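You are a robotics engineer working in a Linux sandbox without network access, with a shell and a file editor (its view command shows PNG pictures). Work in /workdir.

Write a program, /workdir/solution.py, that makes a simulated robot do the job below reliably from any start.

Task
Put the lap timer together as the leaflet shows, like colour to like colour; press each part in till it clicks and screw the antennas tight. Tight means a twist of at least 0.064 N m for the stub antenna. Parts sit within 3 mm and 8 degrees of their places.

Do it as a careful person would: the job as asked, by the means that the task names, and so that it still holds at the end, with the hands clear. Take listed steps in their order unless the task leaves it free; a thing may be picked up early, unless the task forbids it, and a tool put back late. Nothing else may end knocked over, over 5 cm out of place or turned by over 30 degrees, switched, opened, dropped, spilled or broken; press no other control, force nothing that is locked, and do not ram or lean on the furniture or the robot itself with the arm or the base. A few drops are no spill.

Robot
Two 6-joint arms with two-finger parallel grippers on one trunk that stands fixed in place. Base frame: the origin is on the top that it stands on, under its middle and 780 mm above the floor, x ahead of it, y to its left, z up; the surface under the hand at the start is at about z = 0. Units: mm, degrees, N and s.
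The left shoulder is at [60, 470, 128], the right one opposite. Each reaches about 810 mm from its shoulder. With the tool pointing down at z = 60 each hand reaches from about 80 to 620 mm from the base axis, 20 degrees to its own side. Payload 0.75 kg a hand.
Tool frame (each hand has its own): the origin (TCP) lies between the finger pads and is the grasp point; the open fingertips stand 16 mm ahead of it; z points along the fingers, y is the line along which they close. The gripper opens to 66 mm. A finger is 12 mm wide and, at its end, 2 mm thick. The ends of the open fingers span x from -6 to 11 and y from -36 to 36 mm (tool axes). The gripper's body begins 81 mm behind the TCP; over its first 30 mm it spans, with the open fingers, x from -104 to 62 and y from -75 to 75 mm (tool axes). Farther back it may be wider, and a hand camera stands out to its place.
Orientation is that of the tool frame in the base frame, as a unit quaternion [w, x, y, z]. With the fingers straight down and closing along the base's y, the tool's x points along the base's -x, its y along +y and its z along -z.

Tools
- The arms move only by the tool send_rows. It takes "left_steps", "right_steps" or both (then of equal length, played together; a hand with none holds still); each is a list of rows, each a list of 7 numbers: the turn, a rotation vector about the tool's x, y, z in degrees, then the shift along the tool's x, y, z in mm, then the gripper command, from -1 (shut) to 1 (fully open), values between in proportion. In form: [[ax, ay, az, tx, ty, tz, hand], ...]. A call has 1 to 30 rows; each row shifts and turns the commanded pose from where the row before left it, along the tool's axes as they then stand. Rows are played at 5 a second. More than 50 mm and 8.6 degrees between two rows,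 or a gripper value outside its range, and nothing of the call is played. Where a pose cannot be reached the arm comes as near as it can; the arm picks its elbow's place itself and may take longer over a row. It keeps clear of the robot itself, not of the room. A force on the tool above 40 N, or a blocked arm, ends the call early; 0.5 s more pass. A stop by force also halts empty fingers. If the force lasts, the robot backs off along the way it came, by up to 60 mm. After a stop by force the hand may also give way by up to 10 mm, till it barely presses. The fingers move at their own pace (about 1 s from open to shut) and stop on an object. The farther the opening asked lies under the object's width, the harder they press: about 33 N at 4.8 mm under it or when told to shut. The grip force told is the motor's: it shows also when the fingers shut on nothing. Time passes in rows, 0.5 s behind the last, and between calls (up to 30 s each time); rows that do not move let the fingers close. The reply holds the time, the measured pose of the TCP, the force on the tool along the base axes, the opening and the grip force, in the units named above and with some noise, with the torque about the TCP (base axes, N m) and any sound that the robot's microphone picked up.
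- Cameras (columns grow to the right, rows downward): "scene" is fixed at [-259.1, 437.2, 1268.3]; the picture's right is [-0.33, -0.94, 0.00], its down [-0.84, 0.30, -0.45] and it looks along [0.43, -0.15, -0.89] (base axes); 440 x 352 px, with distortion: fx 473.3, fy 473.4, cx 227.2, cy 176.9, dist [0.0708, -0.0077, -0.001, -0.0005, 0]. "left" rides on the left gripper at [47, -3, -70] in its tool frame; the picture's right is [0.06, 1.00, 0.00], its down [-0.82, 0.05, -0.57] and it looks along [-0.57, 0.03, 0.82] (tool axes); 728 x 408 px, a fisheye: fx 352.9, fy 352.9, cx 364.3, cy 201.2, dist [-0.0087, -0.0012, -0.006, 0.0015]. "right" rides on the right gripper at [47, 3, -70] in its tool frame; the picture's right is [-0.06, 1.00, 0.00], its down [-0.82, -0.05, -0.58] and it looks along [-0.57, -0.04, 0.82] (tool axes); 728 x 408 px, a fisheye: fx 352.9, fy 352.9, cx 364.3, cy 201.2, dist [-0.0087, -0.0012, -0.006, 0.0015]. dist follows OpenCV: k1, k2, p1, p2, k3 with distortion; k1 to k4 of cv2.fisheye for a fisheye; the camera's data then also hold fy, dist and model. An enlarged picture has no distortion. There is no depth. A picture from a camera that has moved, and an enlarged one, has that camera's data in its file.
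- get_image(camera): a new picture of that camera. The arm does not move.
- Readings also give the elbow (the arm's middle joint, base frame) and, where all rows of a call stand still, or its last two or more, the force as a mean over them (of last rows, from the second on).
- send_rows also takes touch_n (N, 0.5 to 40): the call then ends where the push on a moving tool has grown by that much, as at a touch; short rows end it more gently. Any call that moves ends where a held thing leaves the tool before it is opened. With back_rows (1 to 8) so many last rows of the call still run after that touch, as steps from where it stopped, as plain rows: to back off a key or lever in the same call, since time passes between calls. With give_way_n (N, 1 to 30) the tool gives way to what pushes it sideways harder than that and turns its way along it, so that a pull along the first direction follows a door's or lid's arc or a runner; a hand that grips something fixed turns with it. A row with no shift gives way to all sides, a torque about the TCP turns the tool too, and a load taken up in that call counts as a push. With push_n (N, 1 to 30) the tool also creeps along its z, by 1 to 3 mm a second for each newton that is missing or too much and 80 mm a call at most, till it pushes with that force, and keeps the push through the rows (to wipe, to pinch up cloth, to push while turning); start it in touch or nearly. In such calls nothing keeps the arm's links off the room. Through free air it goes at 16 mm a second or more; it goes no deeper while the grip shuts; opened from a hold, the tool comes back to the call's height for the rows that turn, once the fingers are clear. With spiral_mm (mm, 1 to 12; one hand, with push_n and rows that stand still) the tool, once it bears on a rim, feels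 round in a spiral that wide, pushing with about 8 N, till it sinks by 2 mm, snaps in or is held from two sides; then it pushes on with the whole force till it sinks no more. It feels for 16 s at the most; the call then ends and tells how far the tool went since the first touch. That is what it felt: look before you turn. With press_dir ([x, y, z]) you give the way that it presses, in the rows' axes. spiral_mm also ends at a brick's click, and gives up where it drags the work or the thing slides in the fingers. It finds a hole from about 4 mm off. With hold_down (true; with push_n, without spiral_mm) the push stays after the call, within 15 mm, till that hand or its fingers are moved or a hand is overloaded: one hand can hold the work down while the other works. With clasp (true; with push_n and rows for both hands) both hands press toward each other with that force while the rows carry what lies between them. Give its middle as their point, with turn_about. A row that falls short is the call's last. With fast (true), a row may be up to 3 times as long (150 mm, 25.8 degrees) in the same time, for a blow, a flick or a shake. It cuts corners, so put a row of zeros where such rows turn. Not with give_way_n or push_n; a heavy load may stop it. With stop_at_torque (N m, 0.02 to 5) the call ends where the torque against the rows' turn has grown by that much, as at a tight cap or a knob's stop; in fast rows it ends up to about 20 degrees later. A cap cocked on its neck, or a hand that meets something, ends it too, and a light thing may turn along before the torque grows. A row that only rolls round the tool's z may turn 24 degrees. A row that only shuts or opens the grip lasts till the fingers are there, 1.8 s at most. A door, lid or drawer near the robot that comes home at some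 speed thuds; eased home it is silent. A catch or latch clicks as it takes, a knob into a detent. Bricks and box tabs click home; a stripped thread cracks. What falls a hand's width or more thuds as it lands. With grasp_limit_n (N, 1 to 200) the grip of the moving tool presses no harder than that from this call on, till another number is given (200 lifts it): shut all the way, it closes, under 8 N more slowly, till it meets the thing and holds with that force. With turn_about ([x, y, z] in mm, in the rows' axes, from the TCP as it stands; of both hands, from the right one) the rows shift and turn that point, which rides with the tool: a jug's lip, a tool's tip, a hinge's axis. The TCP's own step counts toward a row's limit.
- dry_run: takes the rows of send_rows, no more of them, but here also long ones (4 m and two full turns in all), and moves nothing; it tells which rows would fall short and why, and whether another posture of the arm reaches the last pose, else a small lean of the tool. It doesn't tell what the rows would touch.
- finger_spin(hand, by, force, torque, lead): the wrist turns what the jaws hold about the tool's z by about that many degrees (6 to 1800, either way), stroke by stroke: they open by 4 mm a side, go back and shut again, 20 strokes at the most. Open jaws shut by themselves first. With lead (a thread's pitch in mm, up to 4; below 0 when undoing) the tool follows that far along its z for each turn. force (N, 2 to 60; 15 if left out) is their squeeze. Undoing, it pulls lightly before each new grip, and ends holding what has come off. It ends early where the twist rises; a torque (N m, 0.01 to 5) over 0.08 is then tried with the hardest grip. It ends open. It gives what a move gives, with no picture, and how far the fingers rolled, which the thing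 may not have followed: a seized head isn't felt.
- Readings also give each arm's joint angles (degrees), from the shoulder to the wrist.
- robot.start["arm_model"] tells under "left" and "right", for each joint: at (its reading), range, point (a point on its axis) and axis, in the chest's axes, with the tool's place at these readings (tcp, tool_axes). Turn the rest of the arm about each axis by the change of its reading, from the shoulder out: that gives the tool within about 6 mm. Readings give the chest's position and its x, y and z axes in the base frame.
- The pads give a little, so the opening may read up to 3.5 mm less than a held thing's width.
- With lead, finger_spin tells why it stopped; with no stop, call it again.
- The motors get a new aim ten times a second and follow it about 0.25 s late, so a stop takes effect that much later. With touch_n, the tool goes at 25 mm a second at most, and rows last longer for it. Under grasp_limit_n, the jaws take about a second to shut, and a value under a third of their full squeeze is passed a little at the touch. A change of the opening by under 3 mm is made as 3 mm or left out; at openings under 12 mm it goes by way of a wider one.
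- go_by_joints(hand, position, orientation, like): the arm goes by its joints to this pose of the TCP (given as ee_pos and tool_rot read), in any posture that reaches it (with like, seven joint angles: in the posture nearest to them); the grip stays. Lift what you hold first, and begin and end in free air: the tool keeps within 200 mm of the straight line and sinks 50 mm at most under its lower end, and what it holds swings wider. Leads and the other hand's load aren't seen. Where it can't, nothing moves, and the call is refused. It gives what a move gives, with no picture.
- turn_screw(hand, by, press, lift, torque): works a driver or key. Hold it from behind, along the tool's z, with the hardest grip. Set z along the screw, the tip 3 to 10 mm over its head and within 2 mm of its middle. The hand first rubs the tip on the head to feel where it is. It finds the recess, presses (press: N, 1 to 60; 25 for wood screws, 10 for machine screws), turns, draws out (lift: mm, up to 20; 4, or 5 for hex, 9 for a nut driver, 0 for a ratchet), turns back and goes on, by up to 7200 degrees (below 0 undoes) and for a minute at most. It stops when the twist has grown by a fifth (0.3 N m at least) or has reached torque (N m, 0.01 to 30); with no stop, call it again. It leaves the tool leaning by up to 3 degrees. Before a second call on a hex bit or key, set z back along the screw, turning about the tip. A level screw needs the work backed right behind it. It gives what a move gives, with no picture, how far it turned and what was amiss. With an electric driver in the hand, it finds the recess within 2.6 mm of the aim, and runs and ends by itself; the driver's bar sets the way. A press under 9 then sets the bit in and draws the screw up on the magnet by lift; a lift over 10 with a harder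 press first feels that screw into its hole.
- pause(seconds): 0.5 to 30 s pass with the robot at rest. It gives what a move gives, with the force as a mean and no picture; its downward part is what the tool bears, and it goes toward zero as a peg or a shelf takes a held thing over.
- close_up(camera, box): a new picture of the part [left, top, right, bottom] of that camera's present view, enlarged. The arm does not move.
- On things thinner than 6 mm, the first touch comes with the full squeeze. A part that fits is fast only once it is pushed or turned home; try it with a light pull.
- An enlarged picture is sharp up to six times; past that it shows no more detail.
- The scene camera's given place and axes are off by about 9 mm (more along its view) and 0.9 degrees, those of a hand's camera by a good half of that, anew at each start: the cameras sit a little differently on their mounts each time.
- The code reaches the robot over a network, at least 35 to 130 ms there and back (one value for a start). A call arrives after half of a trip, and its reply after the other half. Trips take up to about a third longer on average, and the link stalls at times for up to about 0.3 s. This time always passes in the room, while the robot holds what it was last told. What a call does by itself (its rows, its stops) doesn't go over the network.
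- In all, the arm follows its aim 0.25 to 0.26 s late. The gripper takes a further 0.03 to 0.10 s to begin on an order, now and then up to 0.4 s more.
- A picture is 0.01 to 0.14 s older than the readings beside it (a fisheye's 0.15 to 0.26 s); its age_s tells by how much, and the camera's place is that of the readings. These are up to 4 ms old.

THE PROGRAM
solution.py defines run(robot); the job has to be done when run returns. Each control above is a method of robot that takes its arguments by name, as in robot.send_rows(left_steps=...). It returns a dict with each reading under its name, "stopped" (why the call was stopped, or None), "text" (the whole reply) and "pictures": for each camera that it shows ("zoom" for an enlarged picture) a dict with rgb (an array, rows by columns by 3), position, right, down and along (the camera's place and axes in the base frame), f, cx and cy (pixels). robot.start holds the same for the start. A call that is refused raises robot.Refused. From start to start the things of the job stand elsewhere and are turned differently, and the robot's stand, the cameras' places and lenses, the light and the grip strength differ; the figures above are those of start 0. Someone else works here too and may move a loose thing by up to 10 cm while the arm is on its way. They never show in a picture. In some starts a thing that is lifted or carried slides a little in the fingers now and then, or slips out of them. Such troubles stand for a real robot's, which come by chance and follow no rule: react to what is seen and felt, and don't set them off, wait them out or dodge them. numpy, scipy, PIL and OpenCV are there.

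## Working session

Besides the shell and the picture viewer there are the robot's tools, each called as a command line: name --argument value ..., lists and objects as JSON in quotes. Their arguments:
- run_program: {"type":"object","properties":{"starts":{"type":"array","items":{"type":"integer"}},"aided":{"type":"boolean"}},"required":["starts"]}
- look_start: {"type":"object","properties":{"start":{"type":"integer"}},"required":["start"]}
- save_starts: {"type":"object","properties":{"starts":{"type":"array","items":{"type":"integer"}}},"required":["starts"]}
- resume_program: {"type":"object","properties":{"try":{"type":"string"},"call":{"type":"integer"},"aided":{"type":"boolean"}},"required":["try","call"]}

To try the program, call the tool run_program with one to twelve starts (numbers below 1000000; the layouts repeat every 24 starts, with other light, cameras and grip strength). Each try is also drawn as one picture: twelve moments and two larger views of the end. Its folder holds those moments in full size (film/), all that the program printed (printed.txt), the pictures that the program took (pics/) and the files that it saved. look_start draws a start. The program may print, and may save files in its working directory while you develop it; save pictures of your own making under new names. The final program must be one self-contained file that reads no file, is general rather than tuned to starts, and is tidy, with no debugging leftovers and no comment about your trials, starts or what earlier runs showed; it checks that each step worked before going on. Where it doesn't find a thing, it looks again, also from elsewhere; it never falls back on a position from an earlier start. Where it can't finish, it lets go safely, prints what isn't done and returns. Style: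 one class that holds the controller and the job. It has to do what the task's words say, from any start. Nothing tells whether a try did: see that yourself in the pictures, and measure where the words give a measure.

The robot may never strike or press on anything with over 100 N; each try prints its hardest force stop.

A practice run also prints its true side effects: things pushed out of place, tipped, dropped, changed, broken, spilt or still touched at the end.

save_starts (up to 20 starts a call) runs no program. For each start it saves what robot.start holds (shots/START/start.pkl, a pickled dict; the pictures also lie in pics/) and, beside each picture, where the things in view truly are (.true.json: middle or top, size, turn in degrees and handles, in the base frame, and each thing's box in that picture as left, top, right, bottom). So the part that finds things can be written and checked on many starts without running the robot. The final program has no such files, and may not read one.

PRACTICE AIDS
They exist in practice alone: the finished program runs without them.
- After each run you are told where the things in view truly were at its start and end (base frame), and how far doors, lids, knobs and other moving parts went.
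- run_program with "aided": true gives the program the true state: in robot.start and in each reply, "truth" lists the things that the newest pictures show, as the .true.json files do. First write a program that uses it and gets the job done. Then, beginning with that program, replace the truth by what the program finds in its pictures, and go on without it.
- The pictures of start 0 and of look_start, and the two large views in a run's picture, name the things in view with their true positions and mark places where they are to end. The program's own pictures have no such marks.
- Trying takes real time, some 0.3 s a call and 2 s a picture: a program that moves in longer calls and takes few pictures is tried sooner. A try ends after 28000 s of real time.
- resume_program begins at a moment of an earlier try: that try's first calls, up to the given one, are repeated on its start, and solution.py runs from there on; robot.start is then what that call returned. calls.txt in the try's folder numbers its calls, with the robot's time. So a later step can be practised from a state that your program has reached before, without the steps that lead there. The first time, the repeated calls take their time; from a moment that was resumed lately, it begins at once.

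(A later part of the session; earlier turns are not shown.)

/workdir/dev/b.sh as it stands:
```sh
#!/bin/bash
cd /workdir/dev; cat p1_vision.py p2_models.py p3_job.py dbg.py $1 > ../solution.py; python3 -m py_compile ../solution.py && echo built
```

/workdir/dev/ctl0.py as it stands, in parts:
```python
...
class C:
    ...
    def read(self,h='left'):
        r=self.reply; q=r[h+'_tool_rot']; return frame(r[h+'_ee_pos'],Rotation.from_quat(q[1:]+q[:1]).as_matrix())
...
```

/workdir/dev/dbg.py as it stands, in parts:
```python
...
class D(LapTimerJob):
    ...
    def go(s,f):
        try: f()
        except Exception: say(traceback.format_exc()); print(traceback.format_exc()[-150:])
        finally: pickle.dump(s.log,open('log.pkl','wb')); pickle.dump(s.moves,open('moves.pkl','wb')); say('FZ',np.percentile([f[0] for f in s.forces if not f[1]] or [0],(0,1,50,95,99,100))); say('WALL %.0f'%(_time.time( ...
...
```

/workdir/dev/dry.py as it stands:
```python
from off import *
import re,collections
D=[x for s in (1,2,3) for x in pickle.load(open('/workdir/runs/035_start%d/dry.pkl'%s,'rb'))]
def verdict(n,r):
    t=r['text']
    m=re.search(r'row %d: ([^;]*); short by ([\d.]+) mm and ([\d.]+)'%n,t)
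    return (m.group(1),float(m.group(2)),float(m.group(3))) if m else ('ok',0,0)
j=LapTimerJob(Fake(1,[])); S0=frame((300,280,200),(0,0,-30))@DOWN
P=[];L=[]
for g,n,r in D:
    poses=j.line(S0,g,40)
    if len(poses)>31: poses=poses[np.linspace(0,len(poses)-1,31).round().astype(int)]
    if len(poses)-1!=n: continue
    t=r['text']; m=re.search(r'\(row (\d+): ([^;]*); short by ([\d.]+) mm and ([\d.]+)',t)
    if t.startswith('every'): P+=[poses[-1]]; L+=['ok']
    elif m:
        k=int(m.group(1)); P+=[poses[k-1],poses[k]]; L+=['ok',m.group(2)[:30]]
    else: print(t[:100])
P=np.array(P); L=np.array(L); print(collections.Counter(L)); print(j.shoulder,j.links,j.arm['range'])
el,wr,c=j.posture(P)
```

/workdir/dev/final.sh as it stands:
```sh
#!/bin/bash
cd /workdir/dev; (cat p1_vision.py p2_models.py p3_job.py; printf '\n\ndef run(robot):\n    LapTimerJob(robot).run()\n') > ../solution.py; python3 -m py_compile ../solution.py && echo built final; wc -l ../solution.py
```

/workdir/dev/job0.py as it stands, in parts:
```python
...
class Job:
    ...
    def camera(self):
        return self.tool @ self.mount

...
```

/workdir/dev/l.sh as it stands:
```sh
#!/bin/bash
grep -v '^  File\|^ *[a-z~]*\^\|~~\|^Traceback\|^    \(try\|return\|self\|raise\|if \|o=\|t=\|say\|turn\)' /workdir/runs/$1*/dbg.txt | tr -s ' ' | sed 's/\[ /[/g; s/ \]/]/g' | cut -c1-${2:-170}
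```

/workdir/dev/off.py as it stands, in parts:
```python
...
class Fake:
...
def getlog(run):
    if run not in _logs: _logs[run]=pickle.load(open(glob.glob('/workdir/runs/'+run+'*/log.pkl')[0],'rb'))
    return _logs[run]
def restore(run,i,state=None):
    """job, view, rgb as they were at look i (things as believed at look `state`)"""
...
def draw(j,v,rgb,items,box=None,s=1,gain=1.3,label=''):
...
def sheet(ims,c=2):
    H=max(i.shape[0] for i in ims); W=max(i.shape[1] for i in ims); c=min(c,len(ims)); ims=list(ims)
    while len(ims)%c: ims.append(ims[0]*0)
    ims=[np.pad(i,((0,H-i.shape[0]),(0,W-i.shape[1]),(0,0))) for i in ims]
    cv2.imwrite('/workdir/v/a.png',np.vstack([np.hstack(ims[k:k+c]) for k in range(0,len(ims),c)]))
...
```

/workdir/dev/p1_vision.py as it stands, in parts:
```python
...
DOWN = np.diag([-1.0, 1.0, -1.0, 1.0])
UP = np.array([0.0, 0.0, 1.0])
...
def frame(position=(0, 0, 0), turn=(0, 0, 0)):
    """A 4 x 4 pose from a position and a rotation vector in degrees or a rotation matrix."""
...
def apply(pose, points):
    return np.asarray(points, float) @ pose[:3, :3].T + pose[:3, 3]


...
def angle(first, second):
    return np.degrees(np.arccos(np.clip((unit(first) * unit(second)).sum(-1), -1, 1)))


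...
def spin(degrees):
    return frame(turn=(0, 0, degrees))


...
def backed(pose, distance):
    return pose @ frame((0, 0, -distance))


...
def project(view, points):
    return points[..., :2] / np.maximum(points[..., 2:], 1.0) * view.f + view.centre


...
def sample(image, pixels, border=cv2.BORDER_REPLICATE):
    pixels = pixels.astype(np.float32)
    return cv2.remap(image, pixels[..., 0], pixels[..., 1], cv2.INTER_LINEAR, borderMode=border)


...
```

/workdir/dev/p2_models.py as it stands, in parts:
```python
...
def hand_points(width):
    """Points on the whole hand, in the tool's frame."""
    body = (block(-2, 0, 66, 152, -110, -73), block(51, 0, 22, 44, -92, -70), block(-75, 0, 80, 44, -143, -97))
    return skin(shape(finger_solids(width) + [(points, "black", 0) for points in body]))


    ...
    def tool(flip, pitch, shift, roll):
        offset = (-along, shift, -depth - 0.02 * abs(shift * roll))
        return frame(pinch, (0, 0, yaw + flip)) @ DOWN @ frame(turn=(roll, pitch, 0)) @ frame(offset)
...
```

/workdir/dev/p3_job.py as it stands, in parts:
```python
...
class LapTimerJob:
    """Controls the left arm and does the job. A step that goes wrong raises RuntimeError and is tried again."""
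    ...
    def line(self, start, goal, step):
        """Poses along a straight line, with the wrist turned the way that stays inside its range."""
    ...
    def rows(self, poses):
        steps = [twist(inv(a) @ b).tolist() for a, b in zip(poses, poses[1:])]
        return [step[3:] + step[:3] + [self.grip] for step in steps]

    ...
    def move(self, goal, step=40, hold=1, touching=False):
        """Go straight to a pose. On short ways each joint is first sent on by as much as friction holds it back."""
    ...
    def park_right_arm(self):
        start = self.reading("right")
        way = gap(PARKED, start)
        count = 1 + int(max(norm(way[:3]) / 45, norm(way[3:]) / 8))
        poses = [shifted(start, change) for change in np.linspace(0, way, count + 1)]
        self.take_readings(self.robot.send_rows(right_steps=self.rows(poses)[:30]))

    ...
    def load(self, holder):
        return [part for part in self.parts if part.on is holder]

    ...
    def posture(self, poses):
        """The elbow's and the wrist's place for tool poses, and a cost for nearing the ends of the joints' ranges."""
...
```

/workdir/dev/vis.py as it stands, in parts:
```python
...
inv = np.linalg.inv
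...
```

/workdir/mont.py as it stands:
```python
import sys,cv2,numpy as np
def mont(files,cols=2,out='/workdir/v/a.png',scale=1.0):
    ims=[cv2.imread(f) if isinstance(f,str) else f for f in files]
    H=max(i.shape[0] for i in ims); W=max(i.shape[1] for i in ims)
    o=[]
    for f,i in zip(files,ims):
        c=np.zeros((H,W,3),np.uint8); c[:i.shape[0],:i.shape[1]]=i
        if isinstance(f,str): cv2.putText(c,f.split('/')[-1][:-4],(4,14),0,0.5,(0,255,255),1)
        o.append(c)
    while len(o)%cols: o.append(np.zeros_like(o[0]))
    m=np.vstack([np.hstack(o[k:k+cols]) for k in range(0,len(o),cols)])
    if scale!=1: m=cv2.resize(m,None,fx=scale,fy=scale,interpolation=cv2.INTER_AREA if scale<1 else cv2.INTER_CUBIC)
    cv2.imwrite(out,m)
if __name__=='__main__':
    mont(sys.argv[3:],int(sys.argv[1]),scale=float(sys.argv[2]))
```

```bash
cd /workdir/dev && ./l.sh 049_start55 190 | awk '/===== cell/{f=1} f' | grep -v "base 0\|rack 0" | head -80
```

```text
===== cell #246 p65
 grip cost 8 tool [391.4 138.1 20.1 0.6 0.5 -100.] open 40 0.1s
 travelled 5s #249 t 321.9 tool [391.1 136.1 106.3 0.5 0.9 -100.1] F [0.19, -0.46, 2.41] T [0.17, 0.13, 0.03] w 39.6 elb 341.8
 p66 seek cell 0.95 [397.2 134.4 3.5 1.9 -1.5 -10.] 0s
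 grip cost 5 tool [396.7 133.1 14.5 2.8 0.3 -100.] open 40 0.1s
 travelled 1s #252 t 324.0 tool [394.8 130.6 98.7 2.9 0.5 -100.1] F [-5.33, 6.42, -0.63] T [-0.14, 0.01, 0.01] w 39.6 elb 334.1
 p67 sight 0.96/337 [397.1 134.7 5.1 2.6 -1.6 -10.]
 p68 sight 0.92/406 [396.6 135.3 5.9 2.8 -1.6 -9.9]
 p69 sight 0.79/464 0.75/483 [397.1 134.7 6.3 3.1 -1.6 -9.5]
 reached [-0.9 1. -0.5]
 grip #260 t 331.8 tool [393.2 134. 15.5 3.5 1.7 -100.3] F [-3.26, 2.4, 5.5] T [0.09, 0.2, 0.04] w 17.0 elb 317.0
 travelled 7s #264 t 338.6 tool [237.6 335.3 76.8 -0.2 0.8 -90.6] F [0.49, -0.55, 2.7] T [0.09, 0.2, 0.03] w 17.0 elb 488.0
 held 0.59 0.59/13 [-0.9 -0.1 -8.7 0.1 0.1 89.8] miss [-2. 0.7 30.9] h 31.0
 held 0.59 0.60/13 [-0.9 -0.1 -8.4 0.5 0.5 89.8] miss [-0.4 0.1 14.8] h 15.1
 held 0.56 0.61/13 [-0.9 -0.1 -8.4 0.5 0.5 89.8] miss [0.8 -0.2 7.1] h 7.2
 peck from [-0.1 -1.8 5.7] #270
 held 0.55 0.71/64 SLID[2.4 0.1 -2. 0. -0.6 -0.3] [-3.3 -0. -6.7 -0.4 -0.4 90.1] miss [-0.3 1.5 -3.1] h -1.9
 held 0.70 0.70/13 [-3.3 -0. -6.8 -0.5 -0.5 90.1] miss [0.8 1.4 -5.3] h -4.3
 before #276 t 357.8 tool [240.7 334. 39. -0.9 -1.1 -90.8] F [-0.6, -2.8, 4.1] T [0.08, 0.2, 0.08] w 17.0 elb 472.0
 ! call 277 ['heard: snap', "stopped in row 13: touch"]
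 pushed #278 t 363.5 tool [239.8 333.9 30.7 -0.7 -2. -90.9] F [-2.04, 1.98, 3.63] T [-0.1, -0.05, 0.02] w 17.0 elb 468.8
 seat 0.98 260 [-51.4 39.5 24.3 2.2 -0. 0.] off 0.8
===== cell #282 p76
 grip cost 27 tool [154.4 307.9 18.8 8. 11.2 -69.7] open 40 0.1s
 travelled 5s #285 t 373.2 tool [161. 289.6 104.3 8. 11.2 -69.6] F [-0.02, -0.59, 2.76] T [0.22, 0.0, -0.02] w 40.0 elb 483.9
 p77 seek cell 0.99 [157.9 319.1 7.8 0.3 -2.8 -159.6] 0s
 grip cost 24 tool [159. 316.4 18.4 6. 8.8 -69.5] open 40 0.2s
 travelled 1s #288 t 375.4 tool [165.3 303.6 102.9 5.7 8.5 -69.5] F [2.38, -4.49, 0.52] T [0.14, 0.05, -0.01] w 40.0 elb 505.1
 p78 sight 0.00/348 0.00/358 None
TROUBLE the cell is not where it was
===== cell #291 p79
 travelled 2s #292 t 381.7 tool [209.4 316.3 195.5 -5.1 14.1 -35.2] F [-2.98, 2.44, -2.66] T [-0.05, -0.2, -0.02] w 65.9 elb 497.8
 p79 seek cell 0.93 [185.3 372.6 7.5 0.2 1.4 163.8] 0s
 grip cost 111 DETOUR tool [180.7 344.3 20. -0.9 22.5 -106.8] open 27 5.2s
 travelled 6s #294 t 390.3 tool [199.5 321.9 105.3 -1.1 22.3 -106.] F [0.71, -0.42, 2.93] T [0.09, 0.19, 0.04] w 27.0 elb 468.0
 p81 seek cell 0.99 [186. 373.5 7.4 0.9 1.5 163.9] 0s
 grip cost 110 DETOUR tool [181.5 345.2 20. -1.5 22.8 -106.8] open 27 4.8s
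 travelled 4s #297 t 396.7 tool [199.1 323.6 99.7 -1.2 22.9 -107.1] F [0.27, -0.32, 3.33] T [0.18, 0.12, 0.01] w 27.0 elb 465.1
 p82 sight 0.98/345 [185.9 373.7 7.7 0.8 0.3 163.7]
 p83 sight 0.97/415 [186.1 373.4 8.5 0.7 -0.5 163.7]
 p84 sight 0.83/496 0.63/477 [186.6 373.6 9.3 0.7 -0.4 163.5]
 reached [0.3 -0.5 -0.3]
 grip #306 t 405.4 tool [182.3 344.7 20. -0.3 23.5 -106.5] F [0.42, -0.44, 6.45] T [0.15, 0.02, 0.0] w 17.0 elb 438.1
SET DOWN
 ! call 308 ['stopped in row 1: the held thing left the tool']
TROUBLE the cell slipped out of the fingers
===== cell #310 p85
 travelled 3s #312 t 417.5 tool [238.4 373.4 195.2 -5.2 14.4 -35.2] F [-0.11, 0.22, -3.38] T [0.03, -0.23, -0.01] w 65.9 elb 488.1
 p85 seek cell 0.00 None 0s
 travelled 2s #314 t 420.9 tool [239.6 373.6 195.6 3.9 14.3 34.6] F [-3.24, 1.08, -2.77] T [0.0, -0.12, 0.02] w 65.9 elb 488.1
 p86 seek cell 0.00 None 0s
 travelled 3s #316 t 425.1 tool [189.5 320.1 195.1 13.1 9.2 -69.2] F [-0.91, 2.1, -0.98] T [-0.18, -0.03, 0.0] w 65.9 elb 517.1
 p87 seek cell 0.00 None 0s
 travelled 2s #318 t 427.7 tool [298.1 291.6 198.1 0.5 0.1 -35.7] F [-3.72, 3.08, -1.51] T [0.08, 0.05, -0.02] w 65.9 elb 469.1
 p88 seek cell 0.00 None 0s
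 travelled 2s #320 t 430.3 tool [204.4 160.5 197.2 0.1 -0.7 -34.7] F [-2.29, 4.8, -3.11] T [-0.16, -0.14, -0.06] w 65.9 elb 429.9
 p89 seek cell 0.00 None 0s
 travelled 3s #322 t 432.9 tool [299. 27.1 201.1 0.1 0.1 -34.7] F [-4.53, 8.38, -3.78] T [-0.12, -0.18, 0.04] w 65.9 elb 287.2
 p90 seek cell 0.00 None 0s
 travelled 3s #324 t 435.7 tool [451. 115.4 191.5 -14.3 -2.2 -34.4] F [-7.5, 6.73, -2.85] T [0.15, 0.04, -0.01] w 65.9 elb 346.0
 p91 base 1.00 0 [288.6 295.5 -1.1] lean [-0. 0.2] rise -0.5 
 p91 seek cell 0.00 None 0s
 travelled 2s #326 t 437.9 tool [401.4 226.5 189.8 -0. 0.7 -35.3] F [7.38, -5.02, 1.44] T [0.04, 0.14, -0.03] w 65.9 elb 400.1
 p92 seek cell 0.00 None 0s
 travelled 2s #328 t 440.9 tool [303.5 458.2 201.4 -2.1 -0.7 -0.2] F [4.81, -0.25, 1.41] T [0.02, -0.18, 0.03] w 65.9 elb 472.3
 p93 seek cell 0.00 None 0s
 travelled 2s #330 t 443.4 tool [237.6 302.4 196. -3.9 13.6 -34.3] F [-3.65, 2.46, -2.92] T [-0.07, -0.19, 0.05] w 65.9 elb 478.2
 p94 seek cell 0.00 None 0s
TROUBLE the cell was not found
===== cell #331 p95
 travelled 2s #332 t 445.4 tool [240.7 372.6 196. -5.1 13.9 -35.1] F [5.13, -1.83, 1.09] T [-0.09, -0.12, 0.05] w 65.9 elb 487.0
 p95 seek cell 0.00 None 0s
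 travelled 3s #334 t 448.8 tool [238.5 376.2 194.4 4.6 14.4 34.8] F [3.71, -1.35, 0.58] T [-0.13, -0.16, 0.02] w 65.9 elb 488.1
 p96 seek cell 0.00 None 0s
 travelled 3s #336 t 453.1 tool [186.6 322.8 193.6 13.6 9.6 -68.8] F [-1.35, 2.03, -1.39] T [-0.19, -0.04, -0.03] w 65.9 elb 520.1
 p97 seek cell 0.00 None 0s
 travelled 2s #338 t 455.7 tool [298.4 290.1 199.2 0.3 0.1 -35.7] F [-3.57, 2.83, -1.75] T [0.19, 0.14, 0.0] w 65.9 elb 468.0
 p98 seek cell 0.00 None 0s
 travelled 2s #340 t 458.3 tool [201.6 160.3 198.8 0.7 -0.1 -34.9] F [-2.67, 5.0, -2.83] T [-0.17, -0.08, -0.02] w 65.9 elb 429.8
 p99 seek cell 0.00 None 0s
```

```bash
cd /workdir/dev && python3 - <<'E'
from off import *
ims=[]
for i in (49,52,54):
    j,v,rgb=restore('049_start51',i,min(i+1,54)); ims.append(draw(j,v,rgb,[j.parts[5]] if i>50 else [],s=400/v.size[1],label='51 p%d'%i))
for i in (85,87,94):
    j,v,rgb=restore('049_start55',i); ims.append(draw(j,v,rgb,[],s=400/v.size[1],label='55 p%d'%i))
sheet(ims,3)
E
```

```text
(no output)
```

View /workdir/v/a.png

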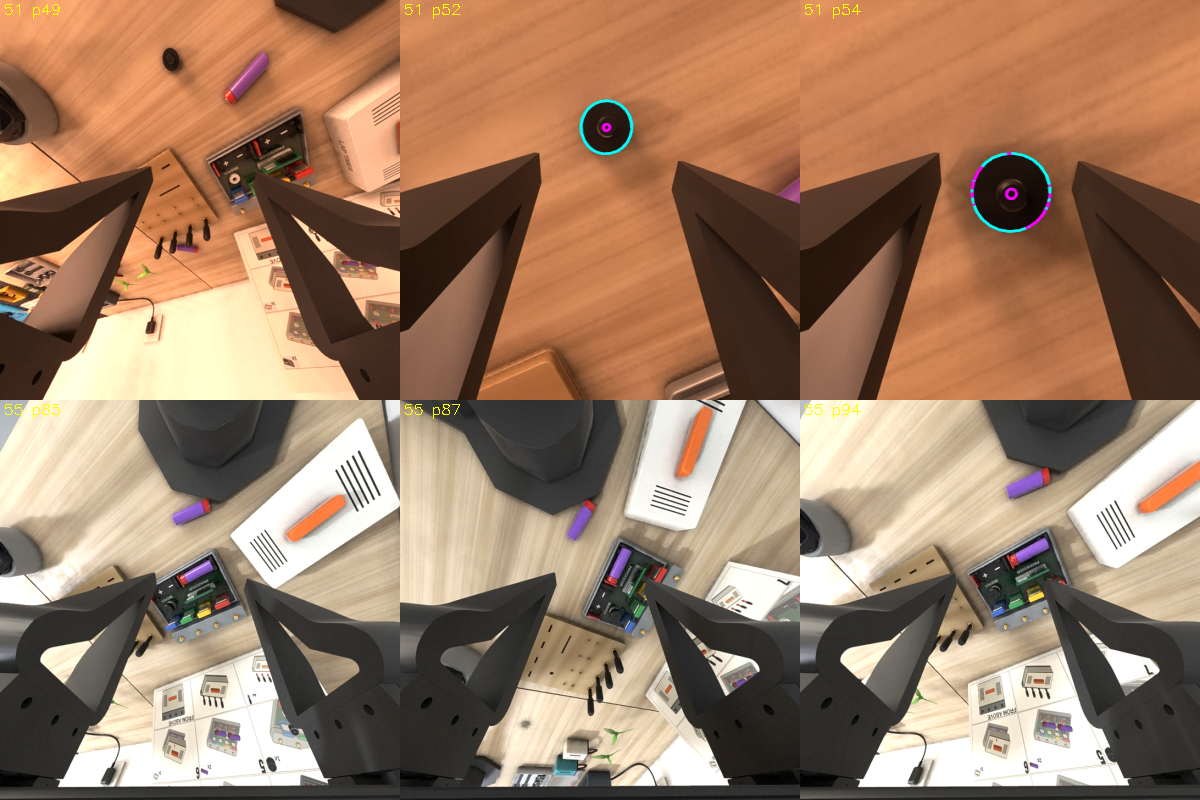

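```bash
cd /workdir/dev && python3 - <<'E'
from off import *
ims=[]
for r,i in (('049_start55',87),('049_start55',85),('049_start55',79),('049_start55',81)):
    j,v,rgb=restore(r,i); j2,_,_=restore(r,i+1); j.lean,j.rise=j2.lean,j2.rise; v.camera=j.tool@j.mount
    print(j.shoulder,v.size)
    # ortho view on z=0
    xs,ys=np.meshgrid(np.arange(-40,240,0.6),np.arange(620,300,-0.6))
    P=np.stack([xs,ys,0*xs],-1); px=project(v,apply(inv(v.camera),P))
    im=cv2.convertScaleAbs(sample(rgb,px,cv2.BORDER_CONSTANT)[...,::-1],alpha=2.2)
    for x in range(-40,240,20): cv2.line(im,(int((x+40)/0.6),0),(int((x+40)/0.6),8 if x%100 else 600),(0,255,255),1)
    for y in range(300,620,20): cv2.line(im,(0,int((620-y)/0.6)),(8 if y%100 else 600,int((620-y)/0.6)),(0,255,255),1)
    for R in (70,110): cv2.circle(im,(int(100/0.6),int(150/0.6)),int(R/0.6),(255,0,0),1)
    cv2.putText(im,'eye %d %d %d'%tuple(v.camera[:3,3]),(3,520),0,0.5,(0,0,255),1)
    ims.append(im)
sheet(ims[:3],3)
E
```

```text
[ 60. 470. 128.] [728 728]
[ 60. 470. 128.] [728 728]
[ 60. 470. 128.] [728 728]
[ 60. 470. 128.] [728 728]
```

View /workdir/v/a.png

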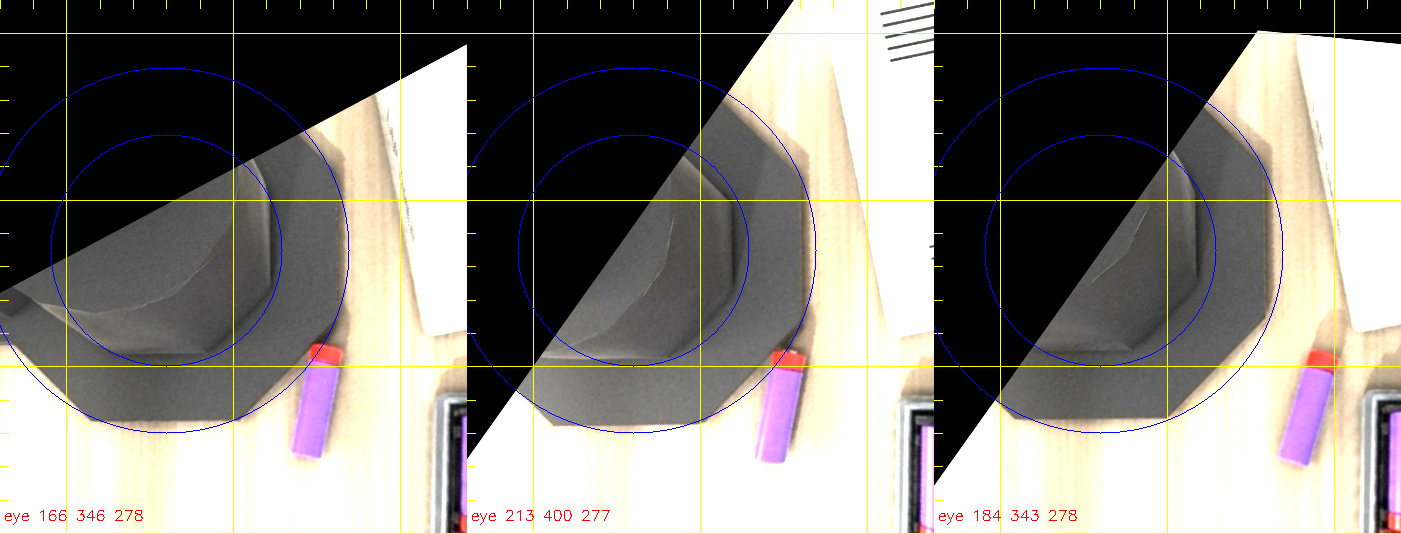

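```bash
cd /workdir/dev && python3 - <<'E'
from off import *
ims=[]
octa=lambda r,z:[(60+r*np.cos(a),470+r*np.sin(a),z) for a in np.radians(np.arange(22.5,360,45))]
log=getlog('049_start55'); c=[]
for i in range(4,110):
    j,v,rgb=restore('049_start55',i); px=project(v,apply(inv(v.camera),np.array([(160,430,0.)])))[0]
    if (px>40).all() and (px<v.size-40).all(): c.append((angle(v.camera[:3,3]-(160,430,0),UP),i))
print(sorted(c)[-6:])
for _,i in sorted(c)[::-1][:5:2]:
    j,v,rgb=restore('049_start55',i); j2,_,_=restore('049_start55',i+1); j.lean,j.rise=j2.lean,j2.rise; v.camera=j.tool@j.mount
    c0=project(v,apply(inv(v.camera),np.array([(130,440,0.)])))[0]; x,y=np.clip(c0-110,0,v.size-220).astype(int)
    im=cv2.resize(cv2.convertScaleAbs(rgb[y:y+220,x:x+220,::-1],alpha=2.2),None,fx=2,fy=2,interpolation=cv2.INTER_CUBIC)
    for z,col in((0,(255,0,0)),(15,(0,0,255))):
        for q in (project(v,apply(inv(v.camera),np.array(octa(111,z))))-(x,y))*2: cv2.circle(im,(int(q[0]),int(q[1])),2,col,-1)
    ims.append(im)
sheet(ims,3)
E
```

```text
[(np.float64(21.067732252445875), 106), (np.float64(21.085150550756588), 86), (np.float64(22.231508902446112), 94), (np.float64(22.399956146874075), 104), (np.float64(28.747248658600807), 80), (np.float64(30.429450822784673), 76)]
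```

View /workdir/v/a.png

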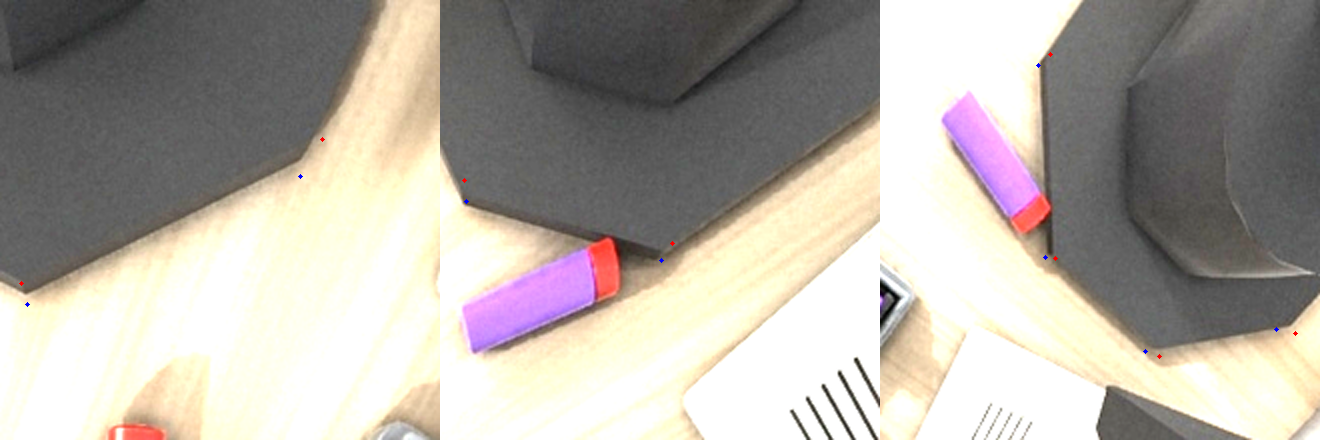

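```bash
cd /workdir/dev && cat dry2.py | head -40; grep -ln "220, 220" old/* | head; grep -h "trunk" old/p3_0*.py | sort | uniq -c | cut -c1-200; grep -l "robot's own\|itself" /workdir/runs/0*/dbg.txt /workdir/runs/0*/printed.txt 2>/dev/null | head; cat /workdir/runs/0*/dbg.txt | grep "! call" | sed 's/! call [0-9]*//; s/[0-9]\+/N/g' | sort | uniq -c | sort -rn | head -20 | cut -c1-220
```

```text
exec(open('dry.py').read())
H=hand_points(66); pts=np.einsum("nij,pj->npi",P[:,:3,:3],H)+P[:,None,:3,3]
rad=norm(pts[:,:,:2]-j.shoulder[:2],axis=2).min(1); side=(wr-j.shoulder)[:,:2]@(0.974,0.225)
trunk=norm(pts[:,:,:2],axis=2).min(1)
body=np.array(['robot' in l for l in L]); ok=L=='ok'
o=np.argsort(side)
print('side: body', np.sort(side[body&(rad>125)]).round(0))
print('side: ok', np.sort(side[ok])[:40].round(0))
print('rad: body',np.sort(rad[body&(side>15)]).round(0))
print('rad: ok',np.sort(rad[ok])[:40].round(0))
print('trunk ok',np.sort(trunk[ok])[:20].round(0))
m=body&(rad>125)
for i in np.nonzero(m)[0][np.argsort(-side[m])][:14]: print(side[i].round(), wr[i], P[i,:3,3], 'trunk',trunk[i].round(), 'rad',rad[i].round(),'el',el[i])
print()
for i in np.nonzero(ok)[0][np.argsort(side[ok])][:14]: print(side[i].round(), wr[i], P[i,:3,3], 'trunk',trunk[i].round(), 'rad',rad[i].round(),'el',el[i])
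print('----')
zs=pts[:,:,2]; r=norm(pts[:,:,:2]-j.shoulder[:2],axis=2)
for top in (130,180,250,350):
    d=np.where(zs<top,r,np.hypot(r,zs-top)).min(1)
    m=side>12
    print(top,'body',np.percentile(d[body&m],[0,50,80,90,95,99,100]).round(),'n',(body&m).sum(),'ok',np.percentile(d[ok&m],[0,1,5,10,20]).round())
d=np.where(zs<180,r,np.hypot(r,zs-180)).min(1)
m=body&(side>12)
for i in np.nonzero(m)[0][np.argsort(-d[m])][:14]: print(d[i].round(),side[i].round(), wr[i], P[i,:3,3], 'trunk',trunk[i].round(),'el',el[i],'span',norm(wr[i]-j.shoulder).round())
m=body&(d>130)
print(np.percentile(side[m],[0,10,50,90,95,99,100]).round())
old/p3_042.py
old/p3_049.py
old/p3_job_044.py
      1         self.room = [thing("robot", [(points, "black", 0) for points in trunk], pose=frame()), self.wall, self.leaflet]
      1         self.room = [thing("robot", [(points, "black", 0) for points in trunk], pose=frame())]
      2         trunk = [block(*self.shoulder[:2], 220, 220, 0, 85, 40), lathe(*self.shoulder[:2], [(70, 0), (70, 160)], 8),
    638     ['heard: snap', "stopped in row N: touch"]
    436     ['stopped in row N: the torque grew by the amount asked']
    319     ["stopped in row N: touch"]
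    230     ["left hand out of reach, approached as far as the arm can: row N (row N: the arm would meet the robot's body; short by N.N mm and N.N degrees)"]
     73     ['stopped in row N: the force on the tool passed its limit at N N (the readings are from after the stop)']
     50     ['left hand out of reach, approached as far as the arm can: row N (row N: the arm is stretched; short by N.N mm and N.N degrees)']
     16     ['left hand out of reach, approached as far as the arm can: row N (row N: joint N at its end (N is at the shoulder); short by N.N mm and N.N degrees)']
     12     ['heard: snap']
      6     ['went: [N.N, N.N, -N.N]']
      6     ['the left tool went since the first touch: [N.N, -N.N, -N.N]', 'heard: snap', 'stopped in row N (left hand): it sank and bears again, or is held from two sides; the commanded pose is now the measured one']
      5     ['went: [N.N, N.N, -N.N]', 'heard: snap', 'stopped in row N: sank']
      5     ['the left upper arm leant on something, up to N N', 'stopped in row N: the arm was blocked (upper arm on something outside)']
      5     ['stopped in row N: the held thing left the tool']
      4     ['went: [-N.N, N.N, -N.N]']
      4     ['the left upper arm leant on something, up to N N']
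      4     ['stopped in row N (left hand): the force on the tool passed its limit at N N (the readings are from after the stop); the commanded pose is now the measured one']
      3     ['went: [N.N, -N.N, -N.N]']
      3     ['the left tool went since the first touch: [N.N, -N.N, -N.N]']
      3     ['heard: snap', 'stopped in row N: the force on the tool passed its limit at N N (the readings are from after the stop)']
      2     ['went: [N.N, -N.N, -N.N]', 'heard: snap', 'stopped in row N: sank']
```

```bash
cd /workdir/dev && cat dry.py | head -20; cat x3.py | head -40; cat x4.py; grep -c "robot's body" /workdir/runs/0*/dbg.txt | grep -v ":0"
```

```text
from off import *
import re,collections
D=[x for s in (1,2,3) for x in pickle.load(open('/workdir/runs/035_start%d/dry.pkl'%s,'rb'))]
def verdict(n,r):
    t=r['text']
    m=re.search(r'row %d: ([^;]*); short by ([\d.]+) mm and ([\d.]+)'%n,t)
    return (m.group(1),float(m.group(2)),float(m.group(3))) if m else ('ok',0,0)
j=LapTimerJob(Fake(1,[])); S0=frame((300,280,200),(0,0,-30))@DOWN
P=[];L=[]
for g,n,r in D:
    poses=j.line(S0,g,40)
    if len(poses)>31: poses=poses[np.linspace(0,len(poses)-1,31).round().astype(int)]
    if len(poses)-1!=n: continue
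    t=r['text']; m=re.search(r'\(row (\d+): ([^;]*); short by ([\d.]+) mm and ([\d.]+)',t)
    if t.startswith('every'): P+=[poses[-1]]; L+=['ok']
    elif m:
        k=int(m.group(1)); P+=[poses[k-1],poses[k]]; L+=['ok',m.group(2)[:30]]
    else: print(t[:100])
P=np.array(P); L=np.array(L); print(collections.Counter(L)); print(j.shoulder,j.links,j.arm['range'])
el,wr,c=j.posture(P)
def run(robot):
    j=D(robot)
    def f():
        j.park_right_arm(); data=[]
        for spot,yaw,pitch in (((315,310,100),0,0),((380,240,90),-50,-24)):
            j.move(frame(spot,(0,0,yaw))@DOWN@frame(turn=(0,pitch,0)),hold=4)
            for axis,n in ((0,1),(1,1),(0,4)):
                tr=[]
                for sgn in [1]*12+[-1]*14:
                    start=j.read; goal=frame(np.eye(3)[axis]*0.6*sgn/n)@start
                    j.send(j.rows([start,goal])*n+j.still(1)); tr.append(np.r_[twist(j.read@DOWN),np.array(j.reply['left_joint angles'])[JOINTS],j.reply['left_force']])
                data.append(np.array(tr))
        pickle.dump(data,open('fr.pkl','wb'))
    j.go(f)
def run(robot):
    j=D(robot,'042_start29',1028)
    def f():
        say([(p.name,p.on and p.on.name,p.missing) for p in j.antennas])
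        for a in j.antennas[:3]: a.done=True
        part=j.antennas[3]
        for _ in range(8):
            if not part.done: j.attempt(j.install,part)
        j.attempt(j.withdraw)
    j.go(f)
/workdir/runs/017_start3/dbg.txt:4
/workdir/runs/033_start24/dbg.txt:11
/workdir/runs/034_start28/dbg.txt:135
/workdir/runs/034_start30/dbg.txt:2
/workdir/runs/034_start34/dbg.txt:43
/workdir/runs/034_start35/dbg.txt:13
/workdir/runs/034_start38/dbg.txt:1
/workdir/runs/036_start32/dbg.txt:22
/workdir/runs/042_start53/dbg.txt:2
/workdir/runs/046_start0/dbg.txt:2
```

```bash
cd /workdir/dev && cat > x5.py <<'E'
def run(robot):
    j=D(robot)
    def f():
        j.park_right_arm(); j.move(frame((300,380,200),(0,0,-20))@DOWN,hold=3); rng=np.random.default_rng(5); data=[]
        while len(data)<450:
            r,b=rng.uniform(105,185),rng.uniform(-105,30); out=apply(spin(b),(1,0,0))
            lean=apply(spin(b+rng.uniform(-70,70)),(0,rng.uniform(0,50),0))
            g=frame((*(j.shoulder+r*out)[:2],rng.uniform(12,24)),lean)@spin(b+rng.uniform(-140,140))@DOWN
            el,wr,c=j.posture(g[None])
            if c[0]>300: continue
            poses=np.vstack([j.line(j.read,backed(g,60),80)[::2],[backed(g,60),g]])
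            if len(poses)>31: continue
            j.grip=40/33-1
            try: t=robot.dry_run(left_steps=j.rows(poses))['text']
            except robot.Refused as e: t='refused '+str(e)
            data.append((g,len(poses)-1,t))
        pickle.dump(data,open('dry.pkl','wb'))
    j.go(f)
E
./b.sh x5.py
```

```text
built
```

run_program --starts '[55]'

```text
start 55: the program ran to its end; ended at 26 s after 452 calls; force stops 0; side effects: none; picture: runs/050_start55/film.png
truly, at the start (base frame, mm): red receiver card middle [156.0, 67.0, 24.0], turned -94.0 degrees; yellow receiver card middle [162.0, 159.0, 24.0], turned -94.0 degrees; green receiver card middle [153.0, 21.0, 24.0], turned -94.0 degrees; blue receiver card middle [159.0, 113.0, 24.0], turned -94.0 degrees; processor card middle [205.0, 129.0, 24.0], turned -94.0 degrees; round beeper middle [422.0, 69.0, 11.0], turned -178.0 degrees; purple cell middle [158.0, 318.0, 9.0], turned 110.0 degrees; purple cell middle [397.0, 136.0, 9.0], turned -101.0 degrees; timer hood middle [254.0, 513.0, 32.0], turned -79.0 degrees; stub antenna middle [321.0, 149.0, 39.0], turned -94.0 degrees; stub antenna middle [318.0, 103.0, 39.0], turned -94.0 degrees; stub antenna middle [316.0, 57.0, 39.0], turned -94.0 degrees; stub antenna middle [313.0, 11.0, 39.0], turned -94.0 degrees; charger start key middle [501.0, -473.0, 42.0], slid to -0.0 (shut 0.0, open 2.0); charger mode dial middle [509.0, -534.0, 49.0], turned to 0.0 degrees (shut 0.0, open 270.0); charging tile middle [409.0, -498.0, 3.0], turned -90.0 degrees
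truly, at the end (base frame, mm): red receiver card middle [156.0, 67.0, 24.0], turned -94.0 degrees; yellow receiver card middle [162.0, 159.0, 24.0], turned -94.0 degrees; green receiver card middle [153.0, 21.0, 24.0], turned -94.0 degrees; blue receiver card middle [159.0, 113.0, 24.0], turned -94.0 degrees; processor card middle [205.0, 129.0, 24.0], turned -94.0 degrees; round beeper middle [422.0, 69.0, 11.0], turned -178.0 degrees; purple cell middle [158.0, 318.0, 9.0], turned 110.0 degrees; purple cell middle [397.0, 136.0, 9.0], turned -101.0 degrees; timer hood middle [254.0, 513.0, 32.0], turned -79.0 degrees; stub antenna middle [321.0, 149.0, 39.0], turned -94.0 degrees; stub antenna middle [318.0, 103.0, 39.0], turned -94.0 degrees; stub antenna middle [316.0, 57.0, 39.0], turned -94.0 degrees; stub antenna middle [313.0, 11.0, 39.0], turned -94.0 degrees; timer base middle [297.0, 290.0, 18.0], turned -90.0 degrees; spare motor middle [312.0, -453.0, 20.0], turned -35.0 degrees; spare motor middle [305.0, -497.0, 20.0], turned -110.0 degrees
truly, parts that move: charger start key slides from 0 (shut) to 2 (open) mm: -0 at the start, -0 to -0 on the way, -0 at the end; charger mode dial turns from 0 (shut) to 270 (open) degrees: 0 at the start, 0 to 0 on the way, 0 at the end
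```

```bash
cd /workdir/dev && ./final.sh && cat > dry3.py <<'E'
from off import *
import re,collections
D=pickle.load(open('/workdir/runs/050_start55/dry.pkl','rb'))
j=LapTimerJob(Fake(1,[])); P=[];L=[]
for g,n,t in D:
    m=re.findall(r'row (\d+): ([^;]*); short by ([\d.]+) mm and ([\d.]+)',t)
    P.append(g); L.append('ok' if t.startswith('every') else m[0][1][:28]+('' if int(m[0][0])>=n-2 else ' early') if m else t[:40])
P=np.array(P); L=np.array(L); print(collections.Counter(L))
H=hand_points(40); pts=np.einsum("nij,pj->npi",P[:,:3,:3],H)+P[:,None,:3,3]; rel=pts[...,:2]-j.shoulder[:2]
ok=L=='ok'; body=np.array(['would meet' in l and 'early' not in l for l in L])
el,wr,c=j.posture(P)
for name,d in (('rad',norm(rel,axis=2).min(1)),('box',np.abs(rel).max(2).min(1)),('tcp',norm(P[:,:2,3]-j.shoulder[:2],axis=1)),('bodyrad',norm(rel[:,H[:,2]<-60],axis=2).min(1)),('bodybox',np.abs(rel[:,H[:,2]<-60]).max(2).min(1))):
    print(name,'ok',np.percentile(d[ok],[0,1,5,20,50]).round(),'body',np.percentile(d[body],[50,80,90,95,100]).round())
d=np.abs(rel).max(2).min(1); r=norm(rel,axis=2).min(1); br=norm(rel[:,H[:,2]<-60],axis=2).min(1)
for i in np.nonzero(body)[0][np.argsort(-br[body])][:12]: print('body',d[i].round(),r[i].round(),br[i].round(),P[i,:3,3],'c',c[i].round())
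for i in np.nonzero(ok)[0][np.argsort(r[ok])][:8]: print('ok',d[i].round(),r[i].round(),br[i].round(),P[i,:3,3],'c',c[i].round())
E
python3 dry3.py
```

```text
built final
1440 ../solution.py
Counter({np.str_('the arm would meet the robot'): 234, np.str_('ok'): 200, np.str_('the arm would meet the robot early'): 16})
rad ok [ 74.  86.  96. 107. 123.] body [ 84.  96. 105. 109. 121.]
box ok [ 59.  67.  75.  90. 104.] body [ 70.  84.  92.  97. 113.]
tcp ok [121. 121. 133. 149. 167.] body [130. 146. 154. 160. 173.]
bodyrad ok [ 74.  86.  96. 108. 126.] body [ 85. 102. 113. 121. 141.]
bodybox ok [ 59.  67.  77.  90. 106.] body [ 71.  89.  99. 108. 131.]
body 90.0 119.0 141.0 [140.7 351.6  24. ] c 3.0
body 83.0 105.0 140.0 [155.3 380.9  18.2] c 0.0
body 94.0 102.0 135.0 [175.6 526.8  20.9] c 0.0
body 104.0 121.0 134.0 [190.9 538.2  12.8] c 2.0
body 108.0 118.0 133.0 [194.3 525.6  16.2] c 3.0
body 106.0 108.0 132.0 [193.9 449.4  23.9] c 1.0
body 113.0 119.0 128.0 [201.5 505.3  18.7] c 0.0
body 84.0 115.0 126.0 [168.5 377.   15.3] c 0.0
body 85.0 107.0 122.0 [179.3 409.9  16.4] c 0.0
body 101.0 109.0 121.0 [185.7 514.8  15.2] c 1.0
body 93.0 106.0 121.0 [170.3 398.8  13.2] c 4.0
body 106.0 118.0 121.0 [192.3 407.7  14.3] c 1.0
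ok 59.0 74.0 74.0 [178.  411.6  20.3] c 0.0
ok 75.0 86.0 86.0 [196.7 418.8  16.6] c 0.0
ok 67.0 86.0 86.0 [122.5 343.3  17.8] c 0.0
ok 66.0 92.0 92.0 [165.7 375.7  15.4] c 0.0
ok 90.0 93.0 93.0 [192.6 476.8  19.5] c 0.0
ok 75.0 94.0 94.0 [151.9 357.5  13.8] c 0.0
ok 72.0 94.0 94.0 [212.2 481.1  16.4] c 3.0
ok 93.0 94.0 94.0 [231.8 487.3  12.7] c 1.0
```

```bash
cd /workdir/dev && cat >> dry3.py <<'E'
from scipy.optimize import differential_evolution
m=ok|body; Q=P[m]; y=ok[m]
def margin(x,Q):
    R,Hh,r0,s0,r1,s1,r2,s2,ox=x; out=[]
    for rr,s,o in ((r0,s0,0),(r1,s1,ox),(r2,s2,0)):
        p=Q[:,:3,3]-s*Q[:,:3,2]+o*Q[:,:3,0]; r=norm(p[:,:2]-j.shoulder[:2],axis=1)
        out.append(np.hypot(np.maximum(r-R,0),np.maximum(p[:,2]-Hh,0))+np.minimum(np.maximum(r-R,p[:,2]-Hh),0)-rr)
    return np.min(out,0)
f=lambda x:np.logaddexp(0,-np.where(y,1,-1)*margin(x,Q)/3).mean()
res=differential_evolution(f,[(40,130),(0,250),(0,80),(-16,50),(0,110),(50,130),(0,110),(130,220),(-40,40)],seed=1,maxiter=250)
print(res.x,res.fun,((margin(res.x,Q)>0)==y).mean())
for s in (0,20,40,60,80,100,120,150,180):
    r=norm((Q[:,:3,3]-s*Q[:,:3,2])[:,:2]-j.shoulder[:2],axis=1); print(s,'ok',np.percentile(r[y],[0,2,10]).round(),'body',np.percentile(r[~y],[50,90,98,100]).round())
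E
python3 dry3.py | tail -10
```

```text
[ 69.4 163.9  53.1  -9.1 101.6  50.    1.4 206.1 -17.6] 0.2555783842882138 0.8894009216589862
0 ok [121. 126. 142.] body [130. 154. 170. 173.]
20 ok [131. 136. 149.] body [136. 158. 172. 174.]
40 ok [135. 144. 156.] body [143. 164. 173. 176.]
60 ok [136. 151. 163.] body [151. 172. 180. 187.]
80 ok [138. 156. 170.] body [158. 178. 192. 202.]
100 ok [139. 162. 176.] body [165. 188. 205. 216.]
120 ok [141. 166. 179.] body [170. 200. 219. 231.]
150 ok [143. 169. 181.] body [178. 217. 240. 253.]
180 ok [145. 171. 186.] body [186. 238. 262. 275.]
```

```bash
cd /workdir/dev && python3 - <<'E'
s=open('dry3.py').read().split('from scipy.optimize')[0].split('for name,d')[0]
s+='''
from scipy.optimize import differential_evolution
m=ok|body; y=ok[m]; X=pts[m][:,::3]; rel=X[...,:2]-j.shoulder[:2]; z=X[...,2]; r=norm(rel,axis=2); bx=np.abs(rel)
def margin(x,kind):
    R,Hh,c,R2,H2=x
    if kind=='box': q=np.stack([bx[...,0]-R+c,bx[...,1]-R+c,z-Hh+c],-1)
    else: q=np.stack([r-R+c,z-Hh+c],-1)
    a=norm(np.maximum(q,0),axis=-1)+np.minimum(q.max(-1),0)-c
    return np.minimum(a,np.maximum(r-R2,z-H2)).min(1)
for kind in ('box','cyl'):
    f=lambda x:np.logaddexp(0,-np.where(y,1,-1)*margin(x,kind)/3).mean()
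    res=differential_evolution(f,[(70,150),(0,150),(0,60),(60,120),(100,300)],seed=1,maxiter=25,popsize=10,polish=False)
    g=margin(res.x,kind); print(kind,res.x,res.fun,((g>0)==y).mean(),np.percentile(g[y],[0,2,10]),np.percentile(g[~y],[90,98,100]))
'''
exec(s)
E
```

```text
Counter({np.str_('the arm would meet the robot'): 234, np.str_('ok'): 200, np.str_('the arm would meet the robot early'): 16})
box [103.3  98.5  59.9  99.  222.7] 0.2873716864972638 0.9032258064516129 [-24.6 -13.2   0.2] [-0.7  7.7 16.5]
cyl [118.7  81.9   0.7  62.4 140.2] 0.21844586380678516 0.9124423963133641 [-19.1 -13.9  -0. ] [-1.   3.1  6.8]
```

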